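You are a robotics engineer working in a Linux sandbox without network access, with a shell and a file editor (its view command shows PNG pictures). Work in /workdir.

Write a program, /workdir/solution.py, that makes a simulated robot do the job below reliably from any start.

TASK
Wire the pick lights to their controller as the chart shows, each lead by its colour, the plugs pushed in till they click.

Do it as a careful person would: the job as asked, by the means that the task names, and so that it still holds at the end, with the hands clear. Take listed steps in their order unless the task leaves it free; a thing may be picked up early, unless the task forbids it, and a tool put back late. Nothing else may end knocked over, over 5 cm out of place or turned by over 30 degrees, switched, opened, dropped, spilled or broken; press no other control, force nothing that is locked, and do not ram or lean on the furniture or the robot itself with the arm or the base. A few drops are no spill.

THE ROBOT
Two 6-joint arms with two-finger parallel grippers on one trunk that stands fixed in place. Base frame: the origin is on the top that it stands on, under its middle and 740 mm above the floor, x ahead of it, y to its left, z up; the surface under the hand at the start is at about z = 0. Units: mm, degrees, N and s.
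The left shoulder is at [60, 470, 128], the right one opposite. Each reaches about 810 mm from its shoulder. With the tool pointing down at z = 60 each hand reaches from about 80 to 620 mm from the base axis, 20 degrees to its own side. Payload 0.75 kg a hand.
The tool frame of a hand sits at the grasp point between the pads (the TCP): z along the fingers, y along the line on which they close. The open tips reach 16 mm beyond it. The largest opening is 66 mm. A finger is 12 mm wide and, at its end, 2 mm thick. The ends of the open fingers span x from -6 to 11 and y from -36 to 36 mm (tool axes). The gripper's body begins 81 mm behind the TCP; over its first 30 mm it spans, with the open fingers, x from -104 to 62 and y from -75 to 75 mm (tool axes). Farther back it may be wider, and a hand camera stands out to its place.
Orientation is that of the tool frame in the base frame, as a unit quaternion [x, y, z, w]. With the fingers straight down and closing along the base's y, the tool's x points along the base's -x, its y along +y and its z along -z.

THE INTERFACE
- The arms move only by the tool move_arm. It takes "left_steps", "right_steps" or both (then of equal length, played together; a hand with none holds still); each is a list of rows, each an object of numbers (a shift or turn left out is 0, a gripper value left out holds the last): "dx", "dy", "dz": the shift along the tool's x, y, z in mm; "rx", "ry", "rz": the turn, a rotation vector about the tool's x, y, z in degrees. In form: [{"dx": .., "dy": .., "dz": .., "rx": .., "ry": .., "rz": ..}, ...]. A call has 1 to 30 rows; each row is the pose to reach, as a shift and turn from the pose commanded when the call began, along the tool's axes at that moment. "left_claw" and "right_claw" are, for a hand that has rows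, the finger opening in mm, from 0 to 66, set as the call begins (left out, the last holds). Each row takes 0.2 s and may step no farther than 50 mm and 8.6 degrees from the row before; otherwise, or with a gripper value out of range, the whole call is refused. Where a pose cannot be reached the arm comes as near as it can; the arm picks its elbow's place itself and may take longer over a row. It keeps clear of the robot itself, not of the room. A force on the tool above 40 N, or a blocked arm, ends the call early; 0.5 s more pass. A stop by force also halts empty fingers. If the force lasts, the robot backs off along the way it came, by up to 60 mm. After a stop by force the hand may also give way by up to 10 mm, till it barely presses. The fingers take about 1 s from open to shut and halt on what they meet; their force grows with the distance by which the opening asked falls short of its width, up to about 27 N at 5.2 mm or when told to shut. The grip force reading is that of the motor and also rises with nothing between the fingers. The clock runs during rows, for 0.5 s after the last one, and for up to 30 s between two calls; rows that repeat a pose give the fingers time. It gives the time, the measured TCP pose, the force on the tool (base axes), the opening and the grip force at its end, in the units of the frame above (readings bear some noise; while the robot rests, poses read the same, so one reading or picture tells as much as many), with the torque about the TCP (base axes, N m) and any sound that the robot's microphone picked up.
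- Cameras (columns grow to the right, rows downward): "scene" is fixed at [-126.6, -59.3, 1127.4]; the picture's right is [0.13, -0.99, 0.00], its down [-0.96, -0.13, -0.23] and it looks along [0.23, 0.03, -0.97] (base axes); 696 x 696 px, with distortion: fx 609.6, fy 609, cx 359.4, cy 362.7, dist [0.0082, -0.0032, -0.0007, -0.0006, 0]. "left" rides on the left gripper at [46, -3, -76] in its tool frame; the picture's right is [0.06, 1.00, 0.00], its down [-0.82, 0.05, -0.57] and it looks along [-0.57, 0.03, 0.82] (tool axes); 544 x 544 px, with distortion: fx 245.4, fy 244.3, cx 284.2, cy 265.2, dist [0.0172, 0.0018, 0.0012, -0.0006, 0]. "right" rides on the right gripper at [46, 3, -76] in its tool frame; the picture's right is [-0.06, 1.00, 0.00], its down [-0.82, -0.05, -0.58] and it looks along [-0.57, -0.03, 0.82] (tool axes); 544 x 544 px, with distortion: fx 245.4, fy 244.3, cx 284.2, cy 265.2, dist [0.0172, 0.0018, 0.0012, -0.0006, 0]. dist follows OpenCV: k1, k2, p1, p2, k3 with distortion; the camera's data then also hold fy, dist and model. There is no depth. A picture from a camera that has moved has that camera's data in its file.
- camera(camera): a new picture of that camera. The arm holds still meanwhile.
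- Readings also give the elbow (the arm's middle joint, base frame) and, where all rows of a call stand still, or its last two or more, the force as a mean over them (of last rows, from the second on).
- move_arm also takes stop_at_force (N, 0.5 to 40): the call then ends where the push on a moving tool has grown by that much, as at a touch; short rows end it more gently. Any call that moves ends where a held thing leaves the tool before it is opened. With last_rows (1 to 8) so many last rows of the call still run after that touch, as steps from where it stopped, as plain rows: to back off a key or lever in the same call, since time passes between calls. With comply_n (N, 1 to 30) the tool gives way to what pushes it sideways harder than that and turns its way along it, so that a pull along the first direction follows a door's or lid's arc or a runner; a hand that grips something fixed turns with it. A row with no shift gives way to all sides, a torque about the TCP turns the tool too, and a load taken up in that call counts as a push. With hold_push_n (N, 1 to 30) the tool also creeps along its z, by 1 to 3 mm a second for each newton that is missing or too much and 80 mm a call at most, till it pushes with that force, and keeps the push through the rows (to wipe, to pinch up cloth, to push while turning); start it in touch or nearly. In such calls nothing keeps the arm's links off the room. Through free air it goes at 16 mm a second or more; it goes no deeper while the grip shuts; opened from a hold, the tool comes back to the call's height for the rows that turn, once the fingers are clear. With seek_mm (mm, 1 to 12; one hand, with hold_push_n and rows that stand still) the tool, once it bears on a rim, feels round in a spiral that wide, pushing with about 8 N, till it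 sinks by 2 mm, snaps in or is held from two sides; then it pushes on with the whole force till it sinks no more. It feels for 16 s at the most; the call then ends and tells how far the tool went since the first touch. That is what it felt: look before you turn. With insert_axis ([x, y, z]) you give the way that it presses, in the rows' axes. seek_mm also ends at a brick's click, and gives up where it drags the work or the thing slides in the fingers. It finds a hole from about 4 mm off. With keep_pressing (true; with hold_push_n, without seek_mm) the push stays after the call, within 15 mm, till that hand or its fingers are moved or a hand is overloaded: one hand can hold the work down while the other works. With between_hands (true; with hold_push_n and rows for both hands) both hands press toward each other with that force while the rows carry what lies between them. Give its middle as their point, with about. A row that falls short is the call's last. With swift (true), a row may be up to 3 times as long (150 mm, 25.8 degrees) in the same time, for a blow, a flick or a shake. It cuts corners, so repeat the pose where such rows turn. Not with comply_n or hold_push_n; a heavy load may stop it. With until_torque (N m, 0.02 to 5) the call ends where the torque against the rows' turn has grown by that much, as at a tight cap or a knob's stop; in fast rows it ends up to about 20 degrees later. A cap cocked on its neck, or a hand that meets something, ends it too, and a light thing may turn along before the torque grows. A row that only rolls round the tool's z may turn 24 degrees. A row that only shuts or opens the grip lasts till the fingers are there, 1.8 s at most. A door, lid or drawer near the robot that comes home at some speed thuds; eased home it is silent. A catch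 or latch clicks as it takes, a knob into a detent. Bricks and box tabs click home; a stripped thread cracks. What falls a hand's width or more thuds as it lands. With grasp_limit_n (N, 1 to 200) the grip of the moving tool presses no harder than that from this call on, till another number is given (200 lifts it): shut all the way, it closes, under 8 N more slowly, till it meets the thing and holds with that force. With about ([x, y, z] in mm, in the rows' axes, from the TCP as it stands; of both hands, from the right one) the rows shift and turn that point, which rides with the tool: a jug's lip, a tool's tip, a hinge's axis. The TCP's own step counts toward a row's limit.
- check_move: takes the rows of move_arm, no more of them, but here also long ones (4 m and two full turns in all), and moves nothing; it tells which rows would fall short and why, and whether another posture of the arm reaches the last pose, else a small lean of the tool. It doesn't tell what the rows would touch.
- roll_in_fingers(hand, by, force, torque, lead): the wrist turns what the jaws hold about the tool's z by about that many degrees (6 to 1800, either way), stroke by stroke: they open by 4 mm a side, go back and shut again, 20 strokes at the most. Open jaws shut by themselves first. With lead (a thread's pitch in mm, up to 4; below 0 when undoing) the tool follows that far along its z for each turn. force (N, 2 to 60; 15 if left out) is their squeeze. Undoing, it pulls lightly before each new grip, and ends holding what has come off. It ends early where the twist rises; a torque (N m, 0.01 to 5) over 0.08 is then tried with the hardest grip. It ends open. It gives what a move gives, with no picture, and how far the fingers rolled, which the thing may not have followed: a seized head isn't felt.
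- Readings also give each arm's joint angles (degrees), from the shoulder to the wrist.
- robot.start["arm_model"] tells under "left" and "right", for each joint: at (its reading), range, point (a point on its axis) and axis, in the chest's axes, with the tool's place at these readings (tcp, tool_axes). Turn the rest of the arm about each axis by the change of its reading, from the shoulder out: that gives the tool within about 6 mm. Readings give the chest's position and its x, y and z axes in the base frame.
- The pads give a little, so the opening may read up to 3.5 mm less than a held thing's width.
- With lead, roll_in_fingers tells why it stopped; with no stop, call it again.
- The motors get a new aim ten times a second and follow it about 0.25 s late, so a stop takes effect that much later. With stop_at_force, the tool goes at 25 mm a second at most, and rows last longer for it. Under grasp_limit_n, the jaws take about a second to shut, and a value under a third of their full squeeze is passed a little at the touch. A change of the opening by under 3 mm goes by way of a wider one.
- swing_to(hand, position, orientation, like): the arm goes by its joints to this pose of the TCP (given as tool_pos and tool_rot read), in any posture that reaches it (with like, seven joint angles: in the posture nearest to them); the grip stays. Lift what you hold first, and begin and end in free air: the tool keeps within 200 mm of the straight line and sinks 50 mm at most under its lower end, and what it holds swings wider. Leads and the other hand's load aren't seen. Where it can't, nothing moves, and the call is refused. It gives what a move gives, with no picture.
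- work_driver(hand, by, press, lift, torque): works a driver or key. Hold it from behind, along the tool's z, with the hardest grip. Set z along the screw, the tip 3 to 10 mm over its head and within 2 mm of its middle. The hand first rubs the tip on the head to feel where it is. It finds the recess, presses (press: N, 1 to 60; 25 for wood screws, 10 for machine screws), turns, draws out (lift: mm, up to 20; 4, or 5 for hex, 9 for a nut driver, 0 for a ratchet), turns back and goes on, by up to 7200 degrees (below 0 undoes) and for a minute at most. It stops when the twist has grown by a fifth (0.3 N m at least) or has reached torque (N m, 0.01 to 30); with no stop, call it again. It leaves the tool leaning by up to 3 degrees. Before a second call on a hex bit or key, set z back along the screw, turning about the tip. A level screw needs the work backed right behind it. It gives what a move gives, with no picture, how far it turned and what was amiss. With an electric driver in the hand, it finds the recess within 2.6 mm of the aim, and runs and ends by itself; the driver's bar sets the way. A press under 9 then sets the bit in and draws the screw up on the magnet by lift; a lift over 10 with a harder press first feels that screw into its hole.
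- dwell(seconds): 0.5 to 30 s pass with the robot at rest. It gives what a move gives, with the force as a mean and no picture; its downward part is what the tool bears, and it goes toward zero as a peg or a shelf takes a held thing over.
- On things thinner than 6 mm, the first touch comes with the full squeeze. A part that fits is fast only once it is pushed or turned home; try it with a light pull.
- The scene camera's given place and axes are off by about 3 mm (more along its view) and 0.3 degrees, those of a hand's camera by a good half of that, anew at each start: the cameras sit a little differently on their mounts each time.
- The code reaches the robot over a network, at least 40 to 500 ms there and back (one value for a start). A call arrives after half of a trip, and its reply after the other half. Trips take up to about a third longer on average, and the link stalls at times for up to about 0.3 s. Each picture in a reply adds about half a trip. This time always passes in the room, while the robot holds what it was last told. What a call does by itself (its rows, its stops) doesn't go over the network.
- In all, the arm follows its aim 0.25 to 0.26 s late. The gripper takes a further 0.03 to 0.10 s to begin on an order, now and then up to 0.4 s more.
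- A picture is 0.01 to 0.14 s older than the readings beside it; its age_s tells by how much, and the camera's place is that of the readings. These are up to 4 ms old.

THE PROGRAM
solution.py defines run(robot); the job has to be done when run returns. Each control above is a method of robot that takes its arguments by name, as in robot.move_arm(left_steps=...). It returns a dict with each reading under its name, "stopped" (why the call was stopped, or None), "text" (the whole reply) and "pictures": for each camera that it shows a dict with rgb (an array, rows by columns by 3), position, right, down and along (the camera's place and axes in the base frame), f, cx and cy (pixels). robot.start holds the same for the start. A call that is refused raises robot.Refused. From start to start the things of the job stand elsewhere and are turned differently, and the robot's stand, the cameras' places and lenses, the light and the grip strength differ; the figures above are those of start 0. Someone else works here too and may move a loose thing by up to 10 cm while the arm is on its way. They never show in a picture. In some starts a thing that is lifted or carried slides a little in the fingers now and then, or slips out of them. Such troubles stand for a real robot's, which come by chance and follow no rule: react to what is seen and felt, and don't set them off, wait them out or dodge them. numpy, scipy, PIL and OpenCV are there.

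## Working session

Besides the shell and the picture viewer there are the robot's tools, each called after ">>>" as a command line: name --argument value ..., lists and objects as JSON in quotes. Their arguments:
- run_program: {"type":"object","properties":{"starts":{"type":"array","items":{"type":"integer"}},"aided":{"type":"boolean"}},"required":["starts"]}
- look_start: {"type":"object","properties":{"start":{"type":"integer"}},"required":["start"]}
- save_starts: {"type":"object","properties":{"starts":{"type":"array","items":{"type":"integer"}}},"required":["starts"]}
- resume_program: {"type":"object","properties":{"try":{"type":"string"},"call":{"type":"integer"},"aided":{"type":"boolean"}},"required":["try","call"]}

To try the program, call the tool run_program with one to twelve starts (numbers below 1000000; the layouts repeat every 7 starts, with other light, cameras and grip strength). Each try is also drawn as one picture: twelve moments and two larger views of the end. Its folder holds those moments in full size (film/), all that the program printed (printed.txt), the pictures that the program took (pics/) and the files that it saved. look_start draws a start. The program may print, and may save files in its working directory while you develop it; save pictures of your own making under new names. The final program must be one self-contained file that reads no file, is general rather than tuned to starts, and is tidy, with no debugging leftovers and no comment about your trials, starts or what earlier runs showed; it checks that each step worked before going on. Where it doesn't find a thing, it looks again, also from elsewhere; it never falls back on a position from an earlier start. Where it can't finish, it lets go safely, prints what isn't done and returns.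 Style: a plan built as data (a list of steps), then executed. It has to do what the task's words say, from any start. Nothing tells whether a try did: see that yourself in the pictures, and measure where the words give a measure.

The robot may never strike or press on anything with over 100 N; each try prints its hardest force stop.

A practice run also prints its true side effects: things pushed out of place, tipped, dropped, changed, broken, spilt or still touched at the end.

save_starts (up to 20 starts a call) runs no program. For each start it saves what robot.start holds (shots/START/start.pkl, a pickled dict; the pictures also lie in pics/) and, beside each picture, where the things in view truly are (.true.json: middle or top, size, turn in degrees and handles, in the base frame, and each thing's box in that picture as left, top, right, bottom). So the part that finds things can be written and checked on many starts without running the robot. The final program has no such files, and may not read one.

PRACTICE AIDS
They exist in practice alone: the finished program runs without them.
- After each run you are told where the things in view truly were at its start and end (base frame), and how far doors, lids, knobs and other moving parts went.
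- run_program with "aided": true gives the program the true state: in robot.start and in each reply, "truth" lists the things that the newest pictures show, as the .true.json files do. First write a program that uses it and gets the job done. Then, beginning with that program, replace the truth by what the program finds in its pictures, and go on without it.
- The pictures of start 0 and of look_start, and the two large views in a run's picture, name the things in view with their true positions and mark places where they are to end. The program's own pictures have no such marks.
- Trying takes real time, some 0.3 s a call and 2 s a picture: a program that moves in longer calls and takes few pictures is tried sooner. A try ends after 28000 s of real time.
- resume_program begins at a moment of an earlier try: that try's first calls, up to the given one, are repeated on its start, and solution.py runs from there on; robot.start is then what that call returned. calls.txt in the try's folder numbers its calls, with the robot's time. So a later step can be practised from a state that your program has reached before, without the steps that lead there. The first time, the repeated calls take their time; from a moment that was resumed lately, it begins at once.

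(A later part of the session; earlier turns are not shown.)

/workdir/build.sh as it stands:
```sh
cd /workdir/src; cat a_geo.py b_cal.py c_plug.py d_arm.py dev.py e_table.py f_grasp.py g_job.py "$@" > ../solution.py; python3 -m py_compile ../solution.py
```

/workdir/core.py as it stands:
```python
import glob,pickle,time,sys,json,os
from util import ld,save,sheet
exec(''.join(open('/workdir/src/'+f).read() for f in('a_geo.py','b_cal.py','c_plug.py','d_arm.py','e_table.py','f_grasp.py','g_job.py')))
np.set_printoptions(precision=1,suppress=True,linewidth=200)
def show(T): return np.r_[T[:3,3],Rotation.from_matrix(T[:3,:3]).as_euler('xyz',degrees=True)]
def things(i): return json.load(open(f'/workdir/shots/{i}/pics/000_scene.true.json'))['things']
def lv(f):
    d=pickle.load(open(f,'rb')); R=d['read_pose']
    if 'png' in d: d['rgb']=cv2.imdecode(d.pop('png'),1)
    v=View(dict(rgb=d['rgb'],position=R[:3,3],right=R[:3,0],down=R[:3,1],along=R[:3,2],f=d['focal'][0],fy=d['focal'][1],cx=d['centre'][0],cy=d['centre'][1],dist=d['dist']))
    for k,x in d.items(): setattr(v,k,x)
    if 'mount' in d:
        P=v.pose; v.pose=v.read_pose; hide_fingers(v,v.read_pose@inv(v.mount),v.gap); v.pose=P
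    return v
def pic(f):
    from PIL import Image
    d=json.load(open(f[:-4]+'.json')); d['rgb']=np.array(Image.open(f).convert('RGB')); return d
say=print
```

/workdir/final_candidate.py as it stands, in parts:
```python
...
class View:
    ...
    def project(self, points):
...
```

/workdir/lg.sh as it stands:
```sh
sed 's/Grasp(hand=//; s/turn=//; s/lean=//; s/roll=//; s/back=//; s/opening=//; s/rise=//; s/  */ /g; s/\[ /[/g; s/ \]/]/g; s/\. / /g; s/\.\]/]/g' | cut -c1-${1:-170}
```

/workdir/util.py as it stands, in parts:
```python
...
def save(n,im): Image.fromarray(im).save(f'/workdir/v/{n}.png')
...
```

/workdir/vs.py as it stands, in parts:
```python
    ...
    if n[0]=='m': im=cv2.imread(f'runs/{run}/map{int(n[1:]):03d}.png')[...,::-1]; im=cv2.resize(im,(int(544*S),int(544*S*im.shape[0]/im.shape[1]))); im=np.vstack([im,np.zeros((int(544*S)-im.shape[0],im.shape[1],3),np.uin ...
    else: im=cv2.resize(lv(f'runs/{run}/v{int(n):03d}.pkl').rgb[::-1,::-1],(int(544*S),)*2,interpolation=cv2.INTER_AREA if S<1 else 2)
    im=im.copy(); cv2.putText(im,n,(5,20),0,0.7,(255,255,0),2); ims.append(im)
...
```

```bash
cd /workdir; grep -n "TROUBLE\|  pick \|hover\|near \|plug red\|lay down\|STEP" runs/028_start148/log.txt | sh lg.sh 140 | sed -n '/STEP plug in both ends of the red/,$p' | head -50; echo; grep -n "TROUBLE\|  pick \|hover\|near \|lay down\|STEP\|pick .* gap" runs/028_start147/log.txt | sh lg.sh 140 | sed -n '/STEP plug in both ends of the red/,$p' | grep -v travel | head -70
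```

```text
354:STEP plug in both ends of the red lead
355: plug red [98 -148.5 -10] 0.94
356: plug red [207.5 -171 0] 0.93
357: plug red [98 -148.5 -10] 0.94
358: plug red [207.5 -171 0] 0.93
359: pick red [98 -148.5 6.1 0 0 -10] 'right', 0, 15, 0, 5, 30, 1)
363: plug red [99.5 -150 -10] 0.98
364: plug red [207.5 -171 0] 0.93
365: hover [100 -150.2 6.7 11.5 -2.9 -11.5] 0.64
368: near [99.8 -150.1 8.1 9.5 -1.6 -11.1] 0.54 'right', 0, 15, 0, 5, 30, 1)
374: lay down [140 100 6.1 0 0 60]
383: plug red [131 76.5 40] 0.97
384: plug red [207.5 -159 -30] 0.92
385: plug red [131 76.5 40] 0.97
386: plug red [207.5 -159 -30] 0.92
387: pick red [131 76.5 6.1 0 0 40] 'left', 0, 15, 0, 5, 30, 1)
391: plug red [135.5 78 40] 0.98
392: plug red [207.5 -159 -30] 0.92
393: hover [135.5 78.9 0.2 -0.7 -0.8 39.2] 0.39
396: near [139.7 82.3 -0.6 -0.6 1.5 41.2] 0.29 'left', 0, 15, 0, 5, 30, 1)
397:TROUBLE Trouble('the red plug has moved')
404: plug red [131 73.5 40] 0.92
410: plug red [132.5 76.5 40] 0.96
411: plug red [207.5 -159 -30] 0.91
412: plug red [132.5 76.5 40] 0.96
413: plug red [207.5 -159 -30] 0.91
414: pick red [132.5 76.5 6.1 0 0 40] 'left', 0, 15, 0, 5, 30, 1)
418: plug red [132.5 76.5 40] 0.98
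419: plug red [207.5 -159 -30] 0.91
420: hover [136.3 80.2 -1.7 1.3 -0.2 40.1] 0.45
423: near [133.4 77.2 3.6 0.5 1 44.2] 0.30 'left', 0, 15, 0, 5, 23, 1)
424:TROUBLE Trouble('the red plug has moved')
431: plug red [131 73.5 40] 0.92
437: plug red [131 76.5 40] 0.97
438: plug red [209 -160.5 -30] 0.94
439: plug red [131 76.5 40] 0.97
440: plug red [209 -160.5 -30] 0.94
441: pick red [131 76.5 6.1 0 0 40] 'left', 0, 15, 10, 5, 30, 1)
445: plug red [134 78 40] 0.98
446: plug red [209 -160.5 -30] 0.94
447: hover [134.2 78.2 2.9 4.5 2.6 42.4] 0.36
450: near [135.7 81 -0 9 3.9 39.6] 0.34 'left', 0, 15, 10, 1, 23, 1)
451:TROUBLE Trouble('the red plug has moved')
458: plug red [131 73.5 40] 0.93
464: plug red [132.5 76.5 40] 0.97
465: plug red [209 -160.5 -30] 0.93
466: plug red [132.5 76.5 40] 0.97
467: plug red [209 -160.5 -30] 0.93
468: pick red [132.5 76.5 6.1 0 0 40] 'left', 0, 15, 10, 5, 30, 1)
472: plug red [132.5 76.5 40] 0.98

425:STEP plug in both ends of the red lead
430: pick red [134 46.5 7.5 0 0 90] 'left', 0, 15, 10, 5, 30, 1)
435: hover [132.2 50.8 7.8 1.7 -1.9 93.9] 0.14
436:TROUBLE Trouble('the red plug is no longer where it was seen')
447: pick red [137 -1.5 7.5 0 0 -90] 'left', 0, 15, 0, 5, 30, 1)
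452: hover [137.6 5 8.4 5.5 3.4 -77.3] 0.79
453:454 l pick [133 19 40] err [0.6 0 -2.5 0.2 -0.1 0.1] F [1 -6 -2] gap 25.8
455: near [137.6 5.3 8.9 4.8 3.3 -77.4] 0.71 'left', 0, 15, 0, 5, 26, 5.5)
456:456 l pick [136 10 26] err [-1.9 -0.6 5.1 -0.3 0.1 -0] F [-1 1 8] gap 25.8
457:458 l pick [138 10 31] err [0 0 0 -0 0 0] F [1 3 6] gap 14.8
458:460 l pick [137 15 60] err [-1.3 -1.3 -1.4 0.4 0.1 -0.2] F [1 -0 -4] gap 14.8
461: lay down [150 -10 7.5 0 0 0]
474: pick red [147.5 24 7.5 0 0 -60] 'left', 0, 15, 0, 5, 30, 1)
479: hover [146.8 27.6 7.8 -0.3 2.4 -58.4] 0.75
480:481 l pick [139 40 35] err [1.6 -0.2 -0.1 -0.4 0.1 -0.1] F [1 -1 2] gap 29.8
482: near [146.7 27.8 7.7 0.2 -1.9 -58.4] 0.74 'left', 0, 15, 0, 5, 30, 1)
483:483 l pick [144 32 20] err [1.2 1.1 -0.5 0.2 -0.2 0.2] F [0 -1 2] gap 29.8
484:485 l pick [144 33 18] err [0 0 0 -0 0 0] F [-0 1 4] gap 14.7
485:487 l pick [141 39 46] err [-0.3 -0.9 -1.5 0.3 0.1 -0] F [1 -1 -4] gap 14.7
517: pick red [174.5 45 7.5 0 0 -50] 'left', 0, 15, 0, 5, 30, 1)
521: hover [168.9 49.9 11.8 20.4 6.9 -42.9] 0.80
522:520 l pick [156 56 38] err [0.2 -1.6 -0.2 -0.3 -0.4 0.2] F [0 -0 3] gap 30.1
524: near [169.6 47.5 8.5 0.2 10.3 -44.9] 0.29 'left', 0, 15, 0, 5, 30, 1)
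525:TROUBLE Trouble('the red plug has moved')
539: pick red [168.5 52.5 7.5 0 0 -50] 'left', 0, 15, 0, 5, 30, 1)
544: hover [168.9 49.9 10.9 23.2 4.8 -42.7] 0.82
545:549 l pick [155 55 37] err [-1.8 -0.7 -0.6 -0.2 -0.1 0.1] F [-0 -1 3] gap 22.7
547: near [168.8 49.8 11 25.7 5.5 -43.1] 0.62 'left', 0, 15, 0, 5, 23, 1)
548:551 l pick [165 53 23] err [-0.5 -1.3 -1.2 -0.1 -0.2 0] F [0 0 2] gap 22.7
549:554 l pick [164 52 22] err [0 0 0 0 0 0] F [0 -0 6] gap 18.9
550:TROUBLE Trouble('the fingers did not close on the red plug')
559: pick red [177.5 37.5 7.5 0 0 -50] 'right', 0, 15, 0, 5, 30, 1)
564: hover [172.4 42.3 11 16.2 3.8 -42] 0.66
565:576 r pick [162 46 37] err [0.1 -2.9 -5.1 -1.1 -0.1 0.2] F [2 13 -1] gap 22.9
567: near [174.5 38.6 4.3 24.7 -14 -39.1] 0.32 'right', 0, 15, 0, 1, 23, 1)
568:TROUBLE Trouble('the red plug has moved')
577: pick red [171.5 45 7.5 0 0 -40] 'right', 0, 15, 0, 5, 30, 1)
581: hover [170.7 40.7 10.1 31.9 -0.4 -40.6] 0.93
582:593 r pick [151 48 34] err [0.4 1.2 1.4 -0.2 -0 0] F [1 -0 3] gap 22.8
584: near [170.8 40.8 10.2 31.5 -0.8 -40.7] 0.67 'right', 0, 15, 0, 9, 23, 1)
585:595 r pick [164 47 23] err [3.1 1.5 1.1 0.4 -0.1 0.1] F [-1 -9 0] gap 22.8
586:597 r pick [168 50 24] err [0 0 0 -0 0 0] F [-2 -9 -1] gap 19.2
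587:TROUBLE Trouble('the fingers did not close on the red plug')
596: pick red [176 48 7.5 0 0 -40] 'left', 0, 25, 0, 5, 30, 1)
601: hover [175 45.1 10.7 28.3 -1.1 -40] 0.70
602:618 l pick [157 52 40] err [-1.1 0.8 -0.6 0.2 -0 -0] F [0 -2 2] gap 25.9
604: near [174 45.7 11.3 -27.4 0.1 -40.4] 0.59 'left', 0, 25, 0, 5, 26, 5.5)
605:620 l pick [168 51 29] err [1.2 -0 1.8 -0.2 -0.2 -0] F [-0 4 2] gap 25.9
606:622 l pick [170 45 39] err [0 0 0 0 0 0] F [0 4 8] gap 0.3
607:TROUBLE Trouble('the fingers did not close on the red plug')
621: pick red [173 42 7.5 0 0 -40] 'left', 0, 25, 0, 5, 30, 1)
626: hover [173.4 39.5 9.9 32.7 -1 -38] 0.73
627:653 l pick [143 53 34] err [2.3 -0.3 0.5 -0 -0 -0.3] F [0 -1 2] gap 19.6
629: near [172.7 40 10.8 -28.9 -1.2 -38.2] 0.50 'left', 0, 25, 0, 19, 20, 1)
630:655 l pick [155 54 24] err [1 -2.1 -0.1 -0.5 0 0.5] F [-0 5 1] gap 19.6
631:657 l pick [156 51 23] err [0 0 0 0 -0 -0] F [0 5 2] gap 7.4
632:658 l pick [151 54 51] err [0 -0.6 -2.4 0.2 0.1 0.2] F [-1 -1 -5] gap 7.4
635: lay down [160 -20 7.5 0 0 20]
639:TROUBLE Trouble('INJECTED drop red [157 23 72]')
648: pick red [195.5 33 7.5 0 0 -30] 'left', 0, 15, 0, 5, 30, 1)
652: hover [185.7 40.1 20.7 -1.3 11.8 -27.1] 0.36
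653:680 l pick [175 46 49] err [0.8 0.1 -3.2 -0.2 -0.1 -0.1] F [2 -7 -2] gap 30.0
655: near [189.8 38.4 10.5 -18.6 -16.3 -30.1] 0.38 'left', 0, 15, 0, 5, 30, 1)
656:683 l pick [185 41 23] err [2.9 -0.7 1.7 -0.3 -0.2 0.3] F [-1 3 1] gap 30.0
657:685 l pick [188 40 25] err [0 0 0 0 0 0] F [-1 2 2] gap 19.0
658:TROUBLE Trouble('the fingers did not close on the red plug')
667: pick red [194 34.5 7.5 0 0 -30] 'left', 0, 15, 0, 5, 30, 1)
671: hover [186.8 38.9 20.1 0.5 14.6 -30] 0.34
672:TROUBLE Trouble('the red plug is no longer where it was seen')
681: pick red [195.5 33 7.5 0 0 -30] 'left', 0, 15, 0, 5, 30, 1)
```

```bash
cd /workdir; sed -n '387,397p' runs/028_start148/log.txt | grep view; sed -n '539,547p;577,584p;667,672p' runs/028_start147/log.txt | grep view; grep -n "hover\|view" runs/028_start145/log.txt | tail -6
```

```text
   view 74
   view 75
   view 101
   view 102
   view 109
   view 110
   view 128
398:   hover [136.4 274.2   4.2   2.4   4.7  19. ] 0.21
403:   view 84
405:   view 85
412:   view 86
415:   hover [133.3 273.7   6.5  -3.7  -3.7  19.4] 0.36
417:   view 87
```

```bash
cd /workdir; cat > crop.py <<'EOF'
from core import *
# crop.py run:view:x:y ... -> zoom round the table point
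ims=[]
for a in sys.argv[1:]:
    run,n,x,y=a.split(':'); v=lv(f'runs/{run}/v{int(n):03d}.pkl'); R=int(os.environ.get('R',90))
    c=v.project(np.array([[float(x),float(y),7]]))[0]
    M=np.array([[-R/190,0,c[0]+R],[0,-R/190,c[1]+R]])
    im=cv2.warpAffine(v.rgb,M,(380,380),flags=cv2.INTER_CUBIC|cv2.WARP_INVERSE_MAP)
    cv2.putText(im,a[4:],(5,20),0,0.55,(255,255,0),1); ims.append(im)
c=min(4,len(ims))
while len(ims)%c: ims.append(ims[0]*0)
save('s',np.vstack([np.hstack(ims[i:i+c]) for i in range(0,len(ims),c)]))
EOF
python3 crop.py 028_start148:74:133:77 028_start148:75:133:77 028_start147:101:169:50 028_start147:102:169:50 028_start147:110:170:41 028_start147:128:190:38 028_start145:86:133:274 028_start145:87:133:274
```

```text
(no output)
```

View /workdir/v/s.png

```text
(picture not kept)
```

```bash
cd /workdir; sh build.sh; tail -3 solution.py
```

```text
    if not undone:
        print("All four leads are wired as the chart shows, and every plug has latched.")
    summary(job)  #DBG
```

>>> run_program --starts '[200,201,202,203,204,205,206,207,208,209,210,211]'

```text
start 200: the program ran to its end; ended at 651 s after 336 calls; force stops 0; side effects: none; picture: runs/029_start200/film.png
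truly, at the start (base frame, mm): red lead middle [70.0, -100.0, 3.0]; red plug middle [141.0, -28.0, 7.0], turned -71.0 degrees; red plug middle [171.0, -113.0, 7.0], turned -71.0 degrees; green lead middle [20.0, 125.0, 3.0]; green plug middle [117.0, 156.0, 7.0], turned -99.0 degrees; green plug middle [103.0, 67.0, 7.0], turned -99.0 degrees; blue lead middle [-74.0, 190.0, 3.0]; blue plug middle [13.0, 243.0, 7.0], turned -85.0 degrees; blue plug middle [21.0, 153.0, 7.0], turned -85.0 degrees; yellow lead middle [-24.0, -237.0, 3.0]; yellow plug middle [78.0, -242.0, 7.0], turned -119.0 degrees; yellow plug middle [35.0, -321.0, 7.0], turned -119.0 degrees; clip box middle [180.0, 600.0, 9.0], turned -95.0 degrees; wiring chart middle [428.0, 67.0, 131.0], turned -91.0 degrees; soap box middle [50.0, 600.0, 9.0], turned -86.0 degrees; teal mailer right inner wall middle [88.0, 706.0, 2.0], turned to 0.0 degrees (shut 90.0, open 0.0)
truly, at the end (base frame, mm): red lead middle [135.0, 55.0, 17.0]; red plug middle [222.0, 114.0, 34.0], turned -90.0 degrees; red plug middle [222.0, -4.0, 33.0], turned -90.0 degrees; green lead middle [134.0, 220.0, 17.0]; green plug middle [222.0, 274.0, 34.0], turned -90.0 degrees; green plug middle [222.0, 166.0, 33.0], turned -90.0 degrees; blue lead middle [134.0, -116.0, 18.0]; blue plug middle [222.0, -56.0, 34.0], turned -90.0 degrees; blue plug middle [222.0, -174.0, 34.0], turned -90.0 degrees; yellow lead middle [134.0, -278.0, 17.0]; yellow plug middle [222.0, -226.0, 34.0], turned -90.0 degrees; yellow plug middle [222.0, -334.0, 33.0], turned -90.0 degrees; clip box middle [180.0, 600.0, 9.0], turned -95.0 degrees; teal mailer right inner wall middle [88.0, 706.0, 2.0], turned to 0.0 degrees (shut 90.0, open 0.0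); teal mailer right wall top middle [88.0, 740.0, 2.0], turned to 0.0 degrees (shut 90.0, open 0.0); wiring chart middle [428.0, 67.0, 131.0], turned -91.0 degrees
truly, parts that move: teal mailer right inner wall turns from 90 (shut) to 0 (open) degrees: 0 at the start, 0 to 0 on the way, 0 at the end; teal mailer right wall top turns from 90 (shut) to 0 (open) degrees: 0 at the start, 0 to 0 on the way, 0 at the end; teal mailer right back ear turns from 90 (shut) to 0 (open) degrees: 0 at the start, 0 to 0 on the way, 0 at the end
All four leads are wired as the chart shows, and every plug has latched.
picks 11 touches 8 shoves 0 troubles 0 pulls 0 views 103

start 201: the program ran to its end; ended at 730 s after 401 calls; force stops 0; side effects: none; picture: runs/029_start201/film.png
truly, at the start (base frame, mm): red lead middle [79.0, -116.0, 3.0]; red plug middle [181.0, -124.0, 7.0], turned -121.0 degrees; red plug middle [135.0, -201.0, 7.0], turned -121.0 degrees; green lead middle [35.0, 101.0, 3.0]; green plug middle [141.0, 107.0, 7.0], turned -118.0 degrees; green plug middle [99.0, 27.0, 7.0], turned -118.0 degrees; blue lead middle [-28.0, 185.0, 3.0]; blue plug middle [60.0, 237.0, 7.0], turned -85.0 degrees; blue plug middle [67.0, 147.0, 7.0], turned -85.0 degrees; yellow lead middle [7.0, -302.0, 3.0]; yellow plug middle [97.0, -253.0, 7.0], turned -88.0 degrees; yellow plug middle [101.0, -343.0, 7.0], turned -88.0 degrees; wiring chart middle [438.0, -130.0, 131.0], turned -77.0 degrees
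truly, at the end (base frame, mm): red lead middle [135.0, 55.0, 18.0]; red plug middle [222.0, 114.0, 34.0], turned -90.0 degrees; red plug middle [222.0, -4.0, 33.0], turned -90.0 degrees; green lead middle [135.0, 212.0, 18.0]; green plug middle [223.0, 274.0, 34.0], turned -90.0 degrees; green plug middle [222.0, 166.0, 33.0], turned -90.0 degrees; blue lead middle [134.0, -116.0, 17.0]; blue plug middle [222.0, -56.0, 34.0], turned -90.0 degrees; blue plug middle [222.0, -174.0, 34.0], turned -90.0 degrees; yellow lead middle [134.0, -279.0, 17.0]; yellow plug middle [222.0, -226.0, 34.0], turned -90.0 degrees; yellow plug middle [222.0, -334.0, 33.0], turned -90.0 degrees; clip box middle [180.0, 600.0, 9.0], turned -95.0 degrees; wiring chart middle [438.0, -130.0, 131.0], turned -77.0 degrees; teal mailer right inner wall middle [88.0, 706.0, 2.0], turned to 0.0 degrees (shut 90.0, open 0.0)
truly, parts that move: teal mailer right inner wall turns from 90 (shut) to 0 (open) degrees: 0 at the start, 0 to 0 on the way, 0 at the end
All four leads are wired as the chart shows, and every plug has latched.
picks 13 touches 10 shoves 0 troubles 0 pulls 0 views 123

start 202: the simulator could not run this start; take another

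start 203: the simulator could not run this start; take another

start 204: the program ran to its end; ended at 740 s after 411 calls; force stops 0; side effects: none; picture: runs/029_start204/film.png
truly, at the start (base frame, mm): red lead middle [113.0, -224.0, 3.0]; red plug middle [207.0, -185.0, 7.0], turned -94.0 degrees; red plug middle [201.0, -275.0, 7.0], turned -94.0 degrees; green lead middle [66.0, 87.0, 3.0]; green plug middle [168.0, 97.0, 7.0], turned -111.0 degrees; green plug middle [135.0, 13.0, 7.0], turned -111.0 degrees; blue lead middle [69.0, 258.0, 3.0]; blue plug middle [170.0, 275.0, 7.0], turned -107.0 degrees; blue plug middle [143.0, 189.0, 7.0], turned -107.0 degrees; yellow lead middle [16.0, -290.0, 4.0]; yellow plug middle [113.0, -257.0, 7.0], turned -97.0 degrees; yellow plug middle [102.0, -346.0, 7.0], turned -97.0 degrees; clip box middle [180.0, 600.0, 9.0], turned -95.0 degrees; wiring chart middle [405.0, 75.0, 131.0], turned -86.0 degrees; teal mailer right lid wing middle [271.0, 795.0, 2.0], turned to 0.0 degrees (shut 90.0, open 0.0); soap box middle [50.0, 600.0, 9.0], turned -86.0 degrees
truly, at the end (base frame, mm): red lead middle [137.0, 44.0, 15.0]; red plug middle [222.0, 114.0, 33.0], turned -90.0 degrees; red plug middle [222.0, -4.0, 34.0], turned -90.0 degrees; green lead middle [134.0, 219.0, 17.0]; green plug middle [222.0, 274.0, 33.0], turned -90.0 degrees; green plug middle [222.0, 166.0, 33.0], turned -90.0 degrees; blue lead middle [135.0, -113.0, 18.0]; blue plug middle [222.0, -56.0, 34.0], turned -90.0 degrees; blue plug middle [222.0, -174.0, 34.0], turned -90.0 degrees; yellow lead middle [134.0, -280.0, 17.0]; yellow plug middle [222.0, -226.0, 33.0], turned -90.0 degrees; yellow plug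 middle [222.0, -334.0, 33.0], turned -90.0 degrees; clip box middle [180.0, 600.0, 9.0], turned -95.0 degrees; soap box middle [50.0, 600.0, 9.0], turned -86.0 degrees; teal mailer right inner wall middle [88.0, 706.0, 2.0], turned to 0.0 degrees (shut 90.0, open 0.0); wiring chart middle [405.0, 75.0, 131.0], turned -86.0 degrees
truly, parts that move: teal mailer right lid wing turns from 90 (shut) to 0 (open) degrees: 0 at the start, 0 to 0 on the way, 0 at the end; teal mailer right inner wall turns from 90 (shut) to 0 (open) degrees: 0 at the start, 0 to 0 on the way, 0 at the end; teal mailer right wall top turns from 90 (shut) to 0 (open) degrees: 0 at the start, 0 to 0 on the way, 0 at the end
All four leads are wired as the chart shows, and every plug has latched.
picks 15 touches 11 shoves 0 troubles 0 pulls 0 views 124

start 205: the program ran to its end; ended at 584 s after 371 calls; force stops 0; side effects: none; picture: runs/029_start205/film.png
truly, at the start (base frame, mm): red lead middle [35.0, -101.0, 3.0]; red plug middle [113.0, -36.0, 7.0], turned -77.0 degrees; red plug middle [134.0, -124.0, 7.0], turned -77.0 degrees; green lead middle [96.0, 133.0, 3.0]; green plug middle [197.0, 148.0, 7.0], turned -108.0 degrees; green plug middle [170.0, 62.0, 7.0], turned -108.0 degrees; blue lead middle [84.0, 243.0, 3.0]; blue plug middle [176.0, 286.0, 7.0], turned -91.0 degrees; blue plug middle [175.0, 196.0, 7.0], turned -91.0 degrees; yellow plug middle [133.0, -231.0, 7.0], turned -93.0 degrees; yellow plug middle [129.0, -321.0, 7.0], turned -93.0 degrees; wiring chart middle [483.0, -22.0, 131.0], turned -96.0 degrees
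truly, at the end (base frame, mm): red lead middle [135.0, 54.0, 17.0]; red plug middle [222.0, 114.0, 34.0], turned -90.0 degrees; red plug middle [222.0, -4.0, 34.0], turned -90.0 degrees; green lead middle [134.0, 220.0, 17.0]; green plug middle [221.0, 274.0, 34.0], turned -91.0 degrees; green plug middle [222.0, 166.0, 34.0], turned -90.0 degrees; blue lead middle [135.0, -112.0, 17.0]; blue plug middle [222.0, -56.0, 33.0], turned -90.0 degrees; blue plug middle [222.0, -174.0, 34.0], turned -90.0 degrees; yellow lead middle [133.0, -279.0, 18.0]; yellow plug middle [222.0, -226.0, 33.0], turned -91.0 degrees; yellow plug middle [221.0, -334.0, 34.0], turned -90.0 degrees; clip box middle [180.0, 600.0, 9.0], turned -95.0 degrees; soap box middle [50.0, 600.0, 9.0], turned -86.0 degrees
All four leads are wired as the chart shows, and every plug has latched.
picks 12 touches 12 shoves 0 troubles 0 pulls 0 views 112

start 206: the simulator could not run this start; take another

start 207: the simulator could not run this start; take another

start 208: the simulator could not run this start; take another

start 209: the program ran to its end; ended at 597 s after 368 calls; force stops 0; side effects: none; picture: runs/029_start209/film.png
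truly, at the start (base frame, mm): red lead middle [31.0, -179.0, 3.0]; red plug middle [94.0, -98.0, 7.0], turned -64.0 degrees; red plug middle [133.0, -179.0, 7.0], turned -64.0 degrees; green lead middle [95.0, 37.0, 3.0]; green plug middle [193.0, 65.0, 7.0], turned -100.0 degrees; green plug middle [177.0, -23.0, 7.0], turned -100.0 degrees; blue lead middle [-41.0, 154.0, 3.0]; blue plug middle [5.0, 245.0, 7.0], turned -53.0 degrees; blue plug middle [59.0, 173.0, 7.0], turned -53.0 degrees; yellow lead middle [35.0, -293.0, 3.0]; yellow plug middle [131.0, -257.0, 7.0], turned -96.0 degrees; yellow plug middle [122.0, -347.0, 7.0], turned -96.0 degrees; wiring chart middle [449.0, -29.0, 131.0], turned -102.0 degrees
truly, at the end (base frame, mm): red lead middle [135.0, 55.0, 17.0]; red plug middle [222.0, 114.0, 34.0], turned -90.0 degrees; red plug middle [222.0, -4.0, 33.0], turned -90.0 degrees; green lead middle [134.0, 220.0, 17.0]; green plug middle [222.0, 274.0, 33.0], turned -90.0 degrees; green plug middle [222.0, 166.0, 34.0], turned -90.0 degrees; blue lead middle [135.0, -115.0, 18.0]; blue plug middle [222.0, -56.0, 33.0], turned -90.0 degrees; blue plug middle [222.0, -174.0, 34.0], turned -90.0 degrees; yellow lead middle [134.0, -281.0, 17.0]; yellow plug middle [222.0, -226.0, 33.0], turned -90.0 degrees; yellow plug middle [222.0, -334.0, 33.0], turned -89.0 degrees; clip box middle [180.0, 600.0, 9.0], turned -95.0 degrees; soap box middle [50.0, 600.0, 9.0], turned -86.0 degrees; teal mailer right inner wall middle [88.0, 706.0, 2.0], turned to 0.0 degrees (shut 90.0, open 0.0); teal mailer right outer wall middle [88.0, 775.0, 2.0], turned to -0.0 degrees (shut 90.0, open 0.0)
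truly, parts that move: teal mailer right inner wall turns from 90 (shut) to 0 (open) degrees: 0 at the start, 0 to 0 on the way, 0 at the end; teal mailer right wall top turns from 90 (shut) to 0 (open) degrees: 0 at the start, 0 to 0 on the way, 0 at the end; teal mailer right outer wall turns from 90 (shut) to 0 (open) degrees: -0 at the start, -0 to -0 on the way, -0 at the end
All four leads are wired as the chart shows, and every plug has latched.
picks 12 touches 12 shoves 0 troubles 0 pulls 0 views 108

start 210: the simulator could not run this start; take another

start 211: the program ran to its end; ended at 766 s after 388 calls; force stops 0; side effects: none; picture: runs/029_start211/film.png
truly, at the start (base frame, mm): red lead middle [113.0, -224.0, 3.0]; red plug middle [207.0, -185.0, 7.0], turned -94.0 degrees; red plug middle [201.0, -275.0, 7.0], turned -94.0 degrees; green lead middle [66.0, 87.0, 3.0]; green plug middle [168.0, 97.0, 7.0], turned -111.0 degrees; green plug middle [135.0, 13.0, 7.0], turned -111.0 degrees; blue lead middle [69.0, 258.0, 3.0]; blue plug middle [170.0, 275.0, 7.0], turned -107.0 degrees; blue plug middle [143.0, 189.0, 7.0], turned -107.0 degrees; yellow lead middle [16.0, -290.0, 4.0]; yellow plug middle [113.0, -257.0, 7.0], turned -97.0 degrees; yellow plug middle [102.0, -346.0, 7.0], turned -97.0 degrees; wiring chart middle [405.0, 75.0, 131.0], turned -86.0 degrees
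truly, at the end (base frame, mm): red lead middle [137.0, 43.0, 15.0]; red plug middle [222.0, 114.0, 33.0], turned -90.0 degrees; red plug middle [222.0, -4.0, 33.0], turned -90.0 degrees; green lead middle [134.0, 217.0, 18.0]; green plug middle [221.0, 274.0, 33.0], turned -89.0 degrees; green plug middle [223.0, 166.0, 34.0], turned -90.0 degrees; blue lead middle [135.0, -113.0, 17.0]; blue plug middle [222.0, -56.0, 33.0], turned -90.0 degrees; blue plug middle [222.0, -174.0, 34.0], turned -90.0 degrees; yellow lead middle [133.0, -279.0, 17.0]; yellow plug middle [222.0, -226.0, 33.0], turned -90.0 degrees; yellow plug middle [222.0, -334.0, 33.0], turned -90.0 degrees; clip box middle [180.0, 600.0, 9.0], turned -95.0 degrees; wiring chart middle [405.0, 75.0, 131.0], turned -86.0 degrees
truly, parts that move: teal mailer right lid wing turns from 90 (shut) to 0 (open) degrees: 0 at the start, 0 to 0 on the way, 0 at the end
All four leads are wired as the chart shows, and every plug has latched.
picks 14 touches 8 shoves 0 troubles 0 pulls 0 views 120
```

```bash
cd /workdir; ls -d runs/029*; for s in 202 203 206 207 208 210; do echo "== $s"; ls runs/029_start$s 2>/dev/null | wc -l; tail -3 runs/029_start$s/log.txt 2>/dev/null | sh lg.sh 150; done; df -h /workdir /tmp | cat; du -sh runs; free -m
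```

```text
runs/029_start200
runs/029_start201
runs/029_start202
runs/029_start203
runs/029_start204
runs/029_start205
runs/029_start206
runs/029_start207
runs/029_start208
runs/029_start209
runs/029_start210
runs/029_start211
== 202
87
 pick blue [59 171 6.1 0 0 40] 'left', 0, 15, 0, 5, 30, 1)
422 r travel<park [250 -430 225] err [-2.4 -0.8 -1 0.7 0 0.1] F [-1 0 -3] gap 65.9
427 l travel<pick [55 168 60] err [2.9 1 -2 0.8 -0.6 0.2] F [-0 -0 2] gap 43.9
== 203
88
 plug blue [87.5 192 70] 0.98
 hover [85.7 189.7 6.7 -1 0.2 71.6] 0.77
399 l pick [81 175 38] err [-1.2 -1.9 -0.5 -0.3 0 -0.2] F [0 5 1] gap 25.9
== 206
89
 view 72
427 r look_at_table [135 -175 205] err [2.6 0.9 2.9 0.4 -0 -0.4] F [-1 -4 -2] gap 65.9
 view 73
== 207
89
 near [41.1 196.5 7.9 3.6 4.1 94.3] 0.61 'left', 0, 15, 20, 5, 23, 1)
376 l pick [47 192 23] err [-0.5 -1 0.2 -0.5 -0.3 0.2] F [1 -2 2] gap 23.0
378 l pick [46 191 23] err [0 0 0 0 0 -0] F [1 0 7] gap 16.6
== 208
87
 view 70
 near [149.9 -181.5 6.2 -1.5 -4.9 41.1] 0.71 'right', 0, 15, 0, 5, 30, 1)
434 r pick [146 -185 19] err [0.9 1.6 -0.2 0.5 -0.3 -0.6] F [0 1 3] gap 29.9
== 210
91
 near [92.8 221.7 8.6 2 2 78.4] 0.64 'left', 0, 15, 10, 5, 26, 5.5)
395 l pick [95 216 27] err [-0.8 0.6 -0.9 -0.2 0.1 0.1] F [2 -1 3] gap 25.9
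397 l pick [94 217 26] err [0 0 0 0 0 -0] F [-0 -0 4] gap 15.5
Filesystem      Size  Used Avail Use% Mounted on
/dev/vda        252G  6.7G   75G   9% /
/dev/vda        252G  6.7G   75G   9% /
4.5G	runs
               total        used        free      shared  buff/cache   available
Mem:            3984         374        3158          13         691        3609
Swap:              0           0           0
```

```bash
cd /workdir; for s in 200 201 202 203 204 205 206 207 208 209 210 211; do echo -n "$s "; stat -c '%y' runs/029_start$s/v000.pkl runs/029_start$s/log.txt | cut -c12-19 | tr '\n' ' '; grep -c TROUBLE runs/029_start$s/log.txt; done; ls runs/029_start202 | grep -v "^v\|^map"; cat runs/029_start202/printed.txt | tail -5
```

```text
200 13:28:29 13:55:25 0
201 13:29:23 13:57:58 0
202 13:28:52 13:50:30 0
203 13:28:51 13:40:14 0
204 13:28:29 13:58:06 0
205 13:28:52 13:54:56 0
206 13:28:29 13:40:14 0
207 13:29:17 13:50:30 0
208 13:28:51 13:50:30 0
209 13:28:31 13:55:27 0
210 13:29:24 13:50:30 1
211 13:29:24 13:58:05 0
log.txt
pics
printed.txt
solution.py
```

```bash
cd /workdir; grep -n -B14 -A12 TROUBLE runs/029_start210/log.txt | sh lg.sh 150; rm -rf runs/00* runs/01*/pics runs/02[0-6]*/pics; du -sh runs
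```

```text
390- plug blue [81.5 189 70] 0.93
391- plug blue [137 -102 -60] 0.97
392- plug blue [81.5 189 70] 0.93
393- pick blue [81.5 189 7.2 0 0 70] 'left', 0, 15, 0, 5, 30, 1)
394-370 l travel<pick [80 184 62] err [-0.7 1.1 0.8 0.4 0.1 -0] F [1 -0 2] gap 43.7
395- view 69
396- plug blue [84.5 192 70] 0.98
397- plug blue [137 -102 -60] 0.97
398- hover [82.2 189.4 6.5 -0.5 -5.4 73] 0.71
399-372 l pick [77 174 36] err [-0.5 -1.4 0.2 -0.4 0.1 0] F [0 2 1] gap 25.7
400- view 70
401- near [82.7 190 5.4 -3.1 -11.8 72.9] 0.46 'left', 0, 15, 0, 5, 26, 5.5)
402-374 l pick [81 185 23] err [0.9 0.2 -0.3 -0 -0.2 -0.4] F [1 -2 4] gap 25.7
403-376 l pick [85 185 22] err [0 0 0 0 -0 -0] F [2 0 7] gap 3.3
404:TROUBLE Trouble('the fingers did not close on the blue plug')
405-379 l release [85 185 22] err [0 0 0 -0 -0 -0] F [1 -0 1] gap 26.2
406-380 l release [85 185 47] err [-1.3 -1.3 0.2 -0.1 0.2 -0.3] F [-0 -0 -4] gap 26.2
407-384 l travel<look_at_table [135 175 205] err [-0.6 0.3 -0.1 -0.2 0 0.2] F [0 -2 -3] gap 66.0
408- view 71
409-386 l look_at_table [135 175 205] err [1.2 0.1 -1.1 0.4 -0.1 0.1] F [-2 4 -3] gap 66.0
410- view 72
411- plug blue [132.5 -90 -70] 0.98
412- plug blue [92 223.5 80] 0.95
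413- plug blue [132.5 -90 -70] 0.98
414- plug blue [92 223.5 80] 0.95
415- pick blue [92 223.5 7.2 0 0 80] 'left', 0, 15, 10, 5, 30, 1)
416-391 l travel<pick [94 218 64] err [-0.7 -0.5 2.2 -0 0.1 0] F [-1 -1 2] gap 44.0
3.9G	runs
```

```bash
cd /workdir; ls runs/029_start200/map* | head -3; python3 - <<'EOF'
from core import *
ims=[]
for s in (200,201,209,204,205,202,203):
    f=sorted(glob.glob(f'runs/029_start{s}/map*.png'))[1]
    im=cv2.imread(f)[...,::-1].copy(); cv2.putText(im,f'{s} L{s%7}',(5,20),0,0.6,(255,255,255),1); ims.append(im)
ims.append(ims[0]*0)
save('s',np.vstack([np.hstack(ims[i:i+2]) for i in range(0,8,2)]))
EOF
grep -h "lay down\|  pick \|STEP" runs/029_start204/log.txt | sh lg.sh 100 | sed -n '6,60p'
```

```text
runs/029_start200/map008.png
runs/029_start200/map017.png
runs/029_start200/map019.png
STEP make room for the green lead
 pick blue [167 276 6.5 0 0 -10] 'left', 0, 15, 0, 5, 30, 1)
 lay down [170 330 6.5 0 0 20]
 pick blue [140 187.5 6.5 0 0 -20] 'left', 0, 15, 0, 5, 30, 1)
 lay down [30 190 6.5 0 0 0]
STEP plug in both ends of the green lead
 pick green [165.5 96 6.5 0 0 -20] 'left', 0, 15, 0, 5, 30, 1)
 pick green [131 57 6.4 0 0 -70] 'left', 0, 15, 0, 5, 30, 1)
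STEP make room for the red lead
STEP plug in both ends of the red lead
 pick red [207.5 -184.5 6.4 0 0 0] 'right', 0, 15, 0, 5, 30, 1)
 lay down [140 100 6.4 0 0 60]
 pick red [173 -198 6.4 0 0 -50] 'right', 0, 15, 0, 5, 30, 1)
 pick red [131 81 6.5 0 0 30] 'left', 0, 15, 0, 5, 30, 1)
STEP make room for the yellow lead
STEP plug in both ends of the yellow lead
 pick yellow [111.5 3 6.5 0 0 70] 'right', 0, 15, 10, 5, 30, 1)
 lay down [140 -230 6.5 0 0 0]
 pick yellow [102.5 -301.5 6.5 0 0 -10] 'right', 0, 15, 0, 5, 30, 1)
 lay down [150 -300 6.5 0 0 0]
 pick yellow [150.5 -298.5 6.5 0 0 0] 'right', 0, 15, 0, 5, 30, 1)
 pick yellow [149 -225 6.6 0 0 20] 'right', 0, 15, 0, 5, 30, 1)
STEP make room for the blue lead
STEP plug in both ends of the blue lead
 pick blue [33.5 190.5 6.6 0 0 -20] 'left', 0, 15, 0, 5, 30, 1)
 lay down [140 -100 6.6 0 0 -60]
 pick blue [72.5 205.5 6.6 0 0 80] 'left', 0, 15, 10, 5, 30, 1)
 lay down [160 -50 6.6 0 0 0]
 pick blue [132.5 -103.5 6.6 0 0 20] 'right', 0, 15, 0, 5, 30, 1)
 pick blue [167 -46.5 6.6 0 0 10] 'right', 0, 15, 0, 5, 30, 1)
STEP find the yellow lead in its two ports
STEP find the blue lead in its two ports
STEP find the red lead in its two ports
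STEP find the green lead in its two ports
STEP park the left hand
STEP park the right hand
```

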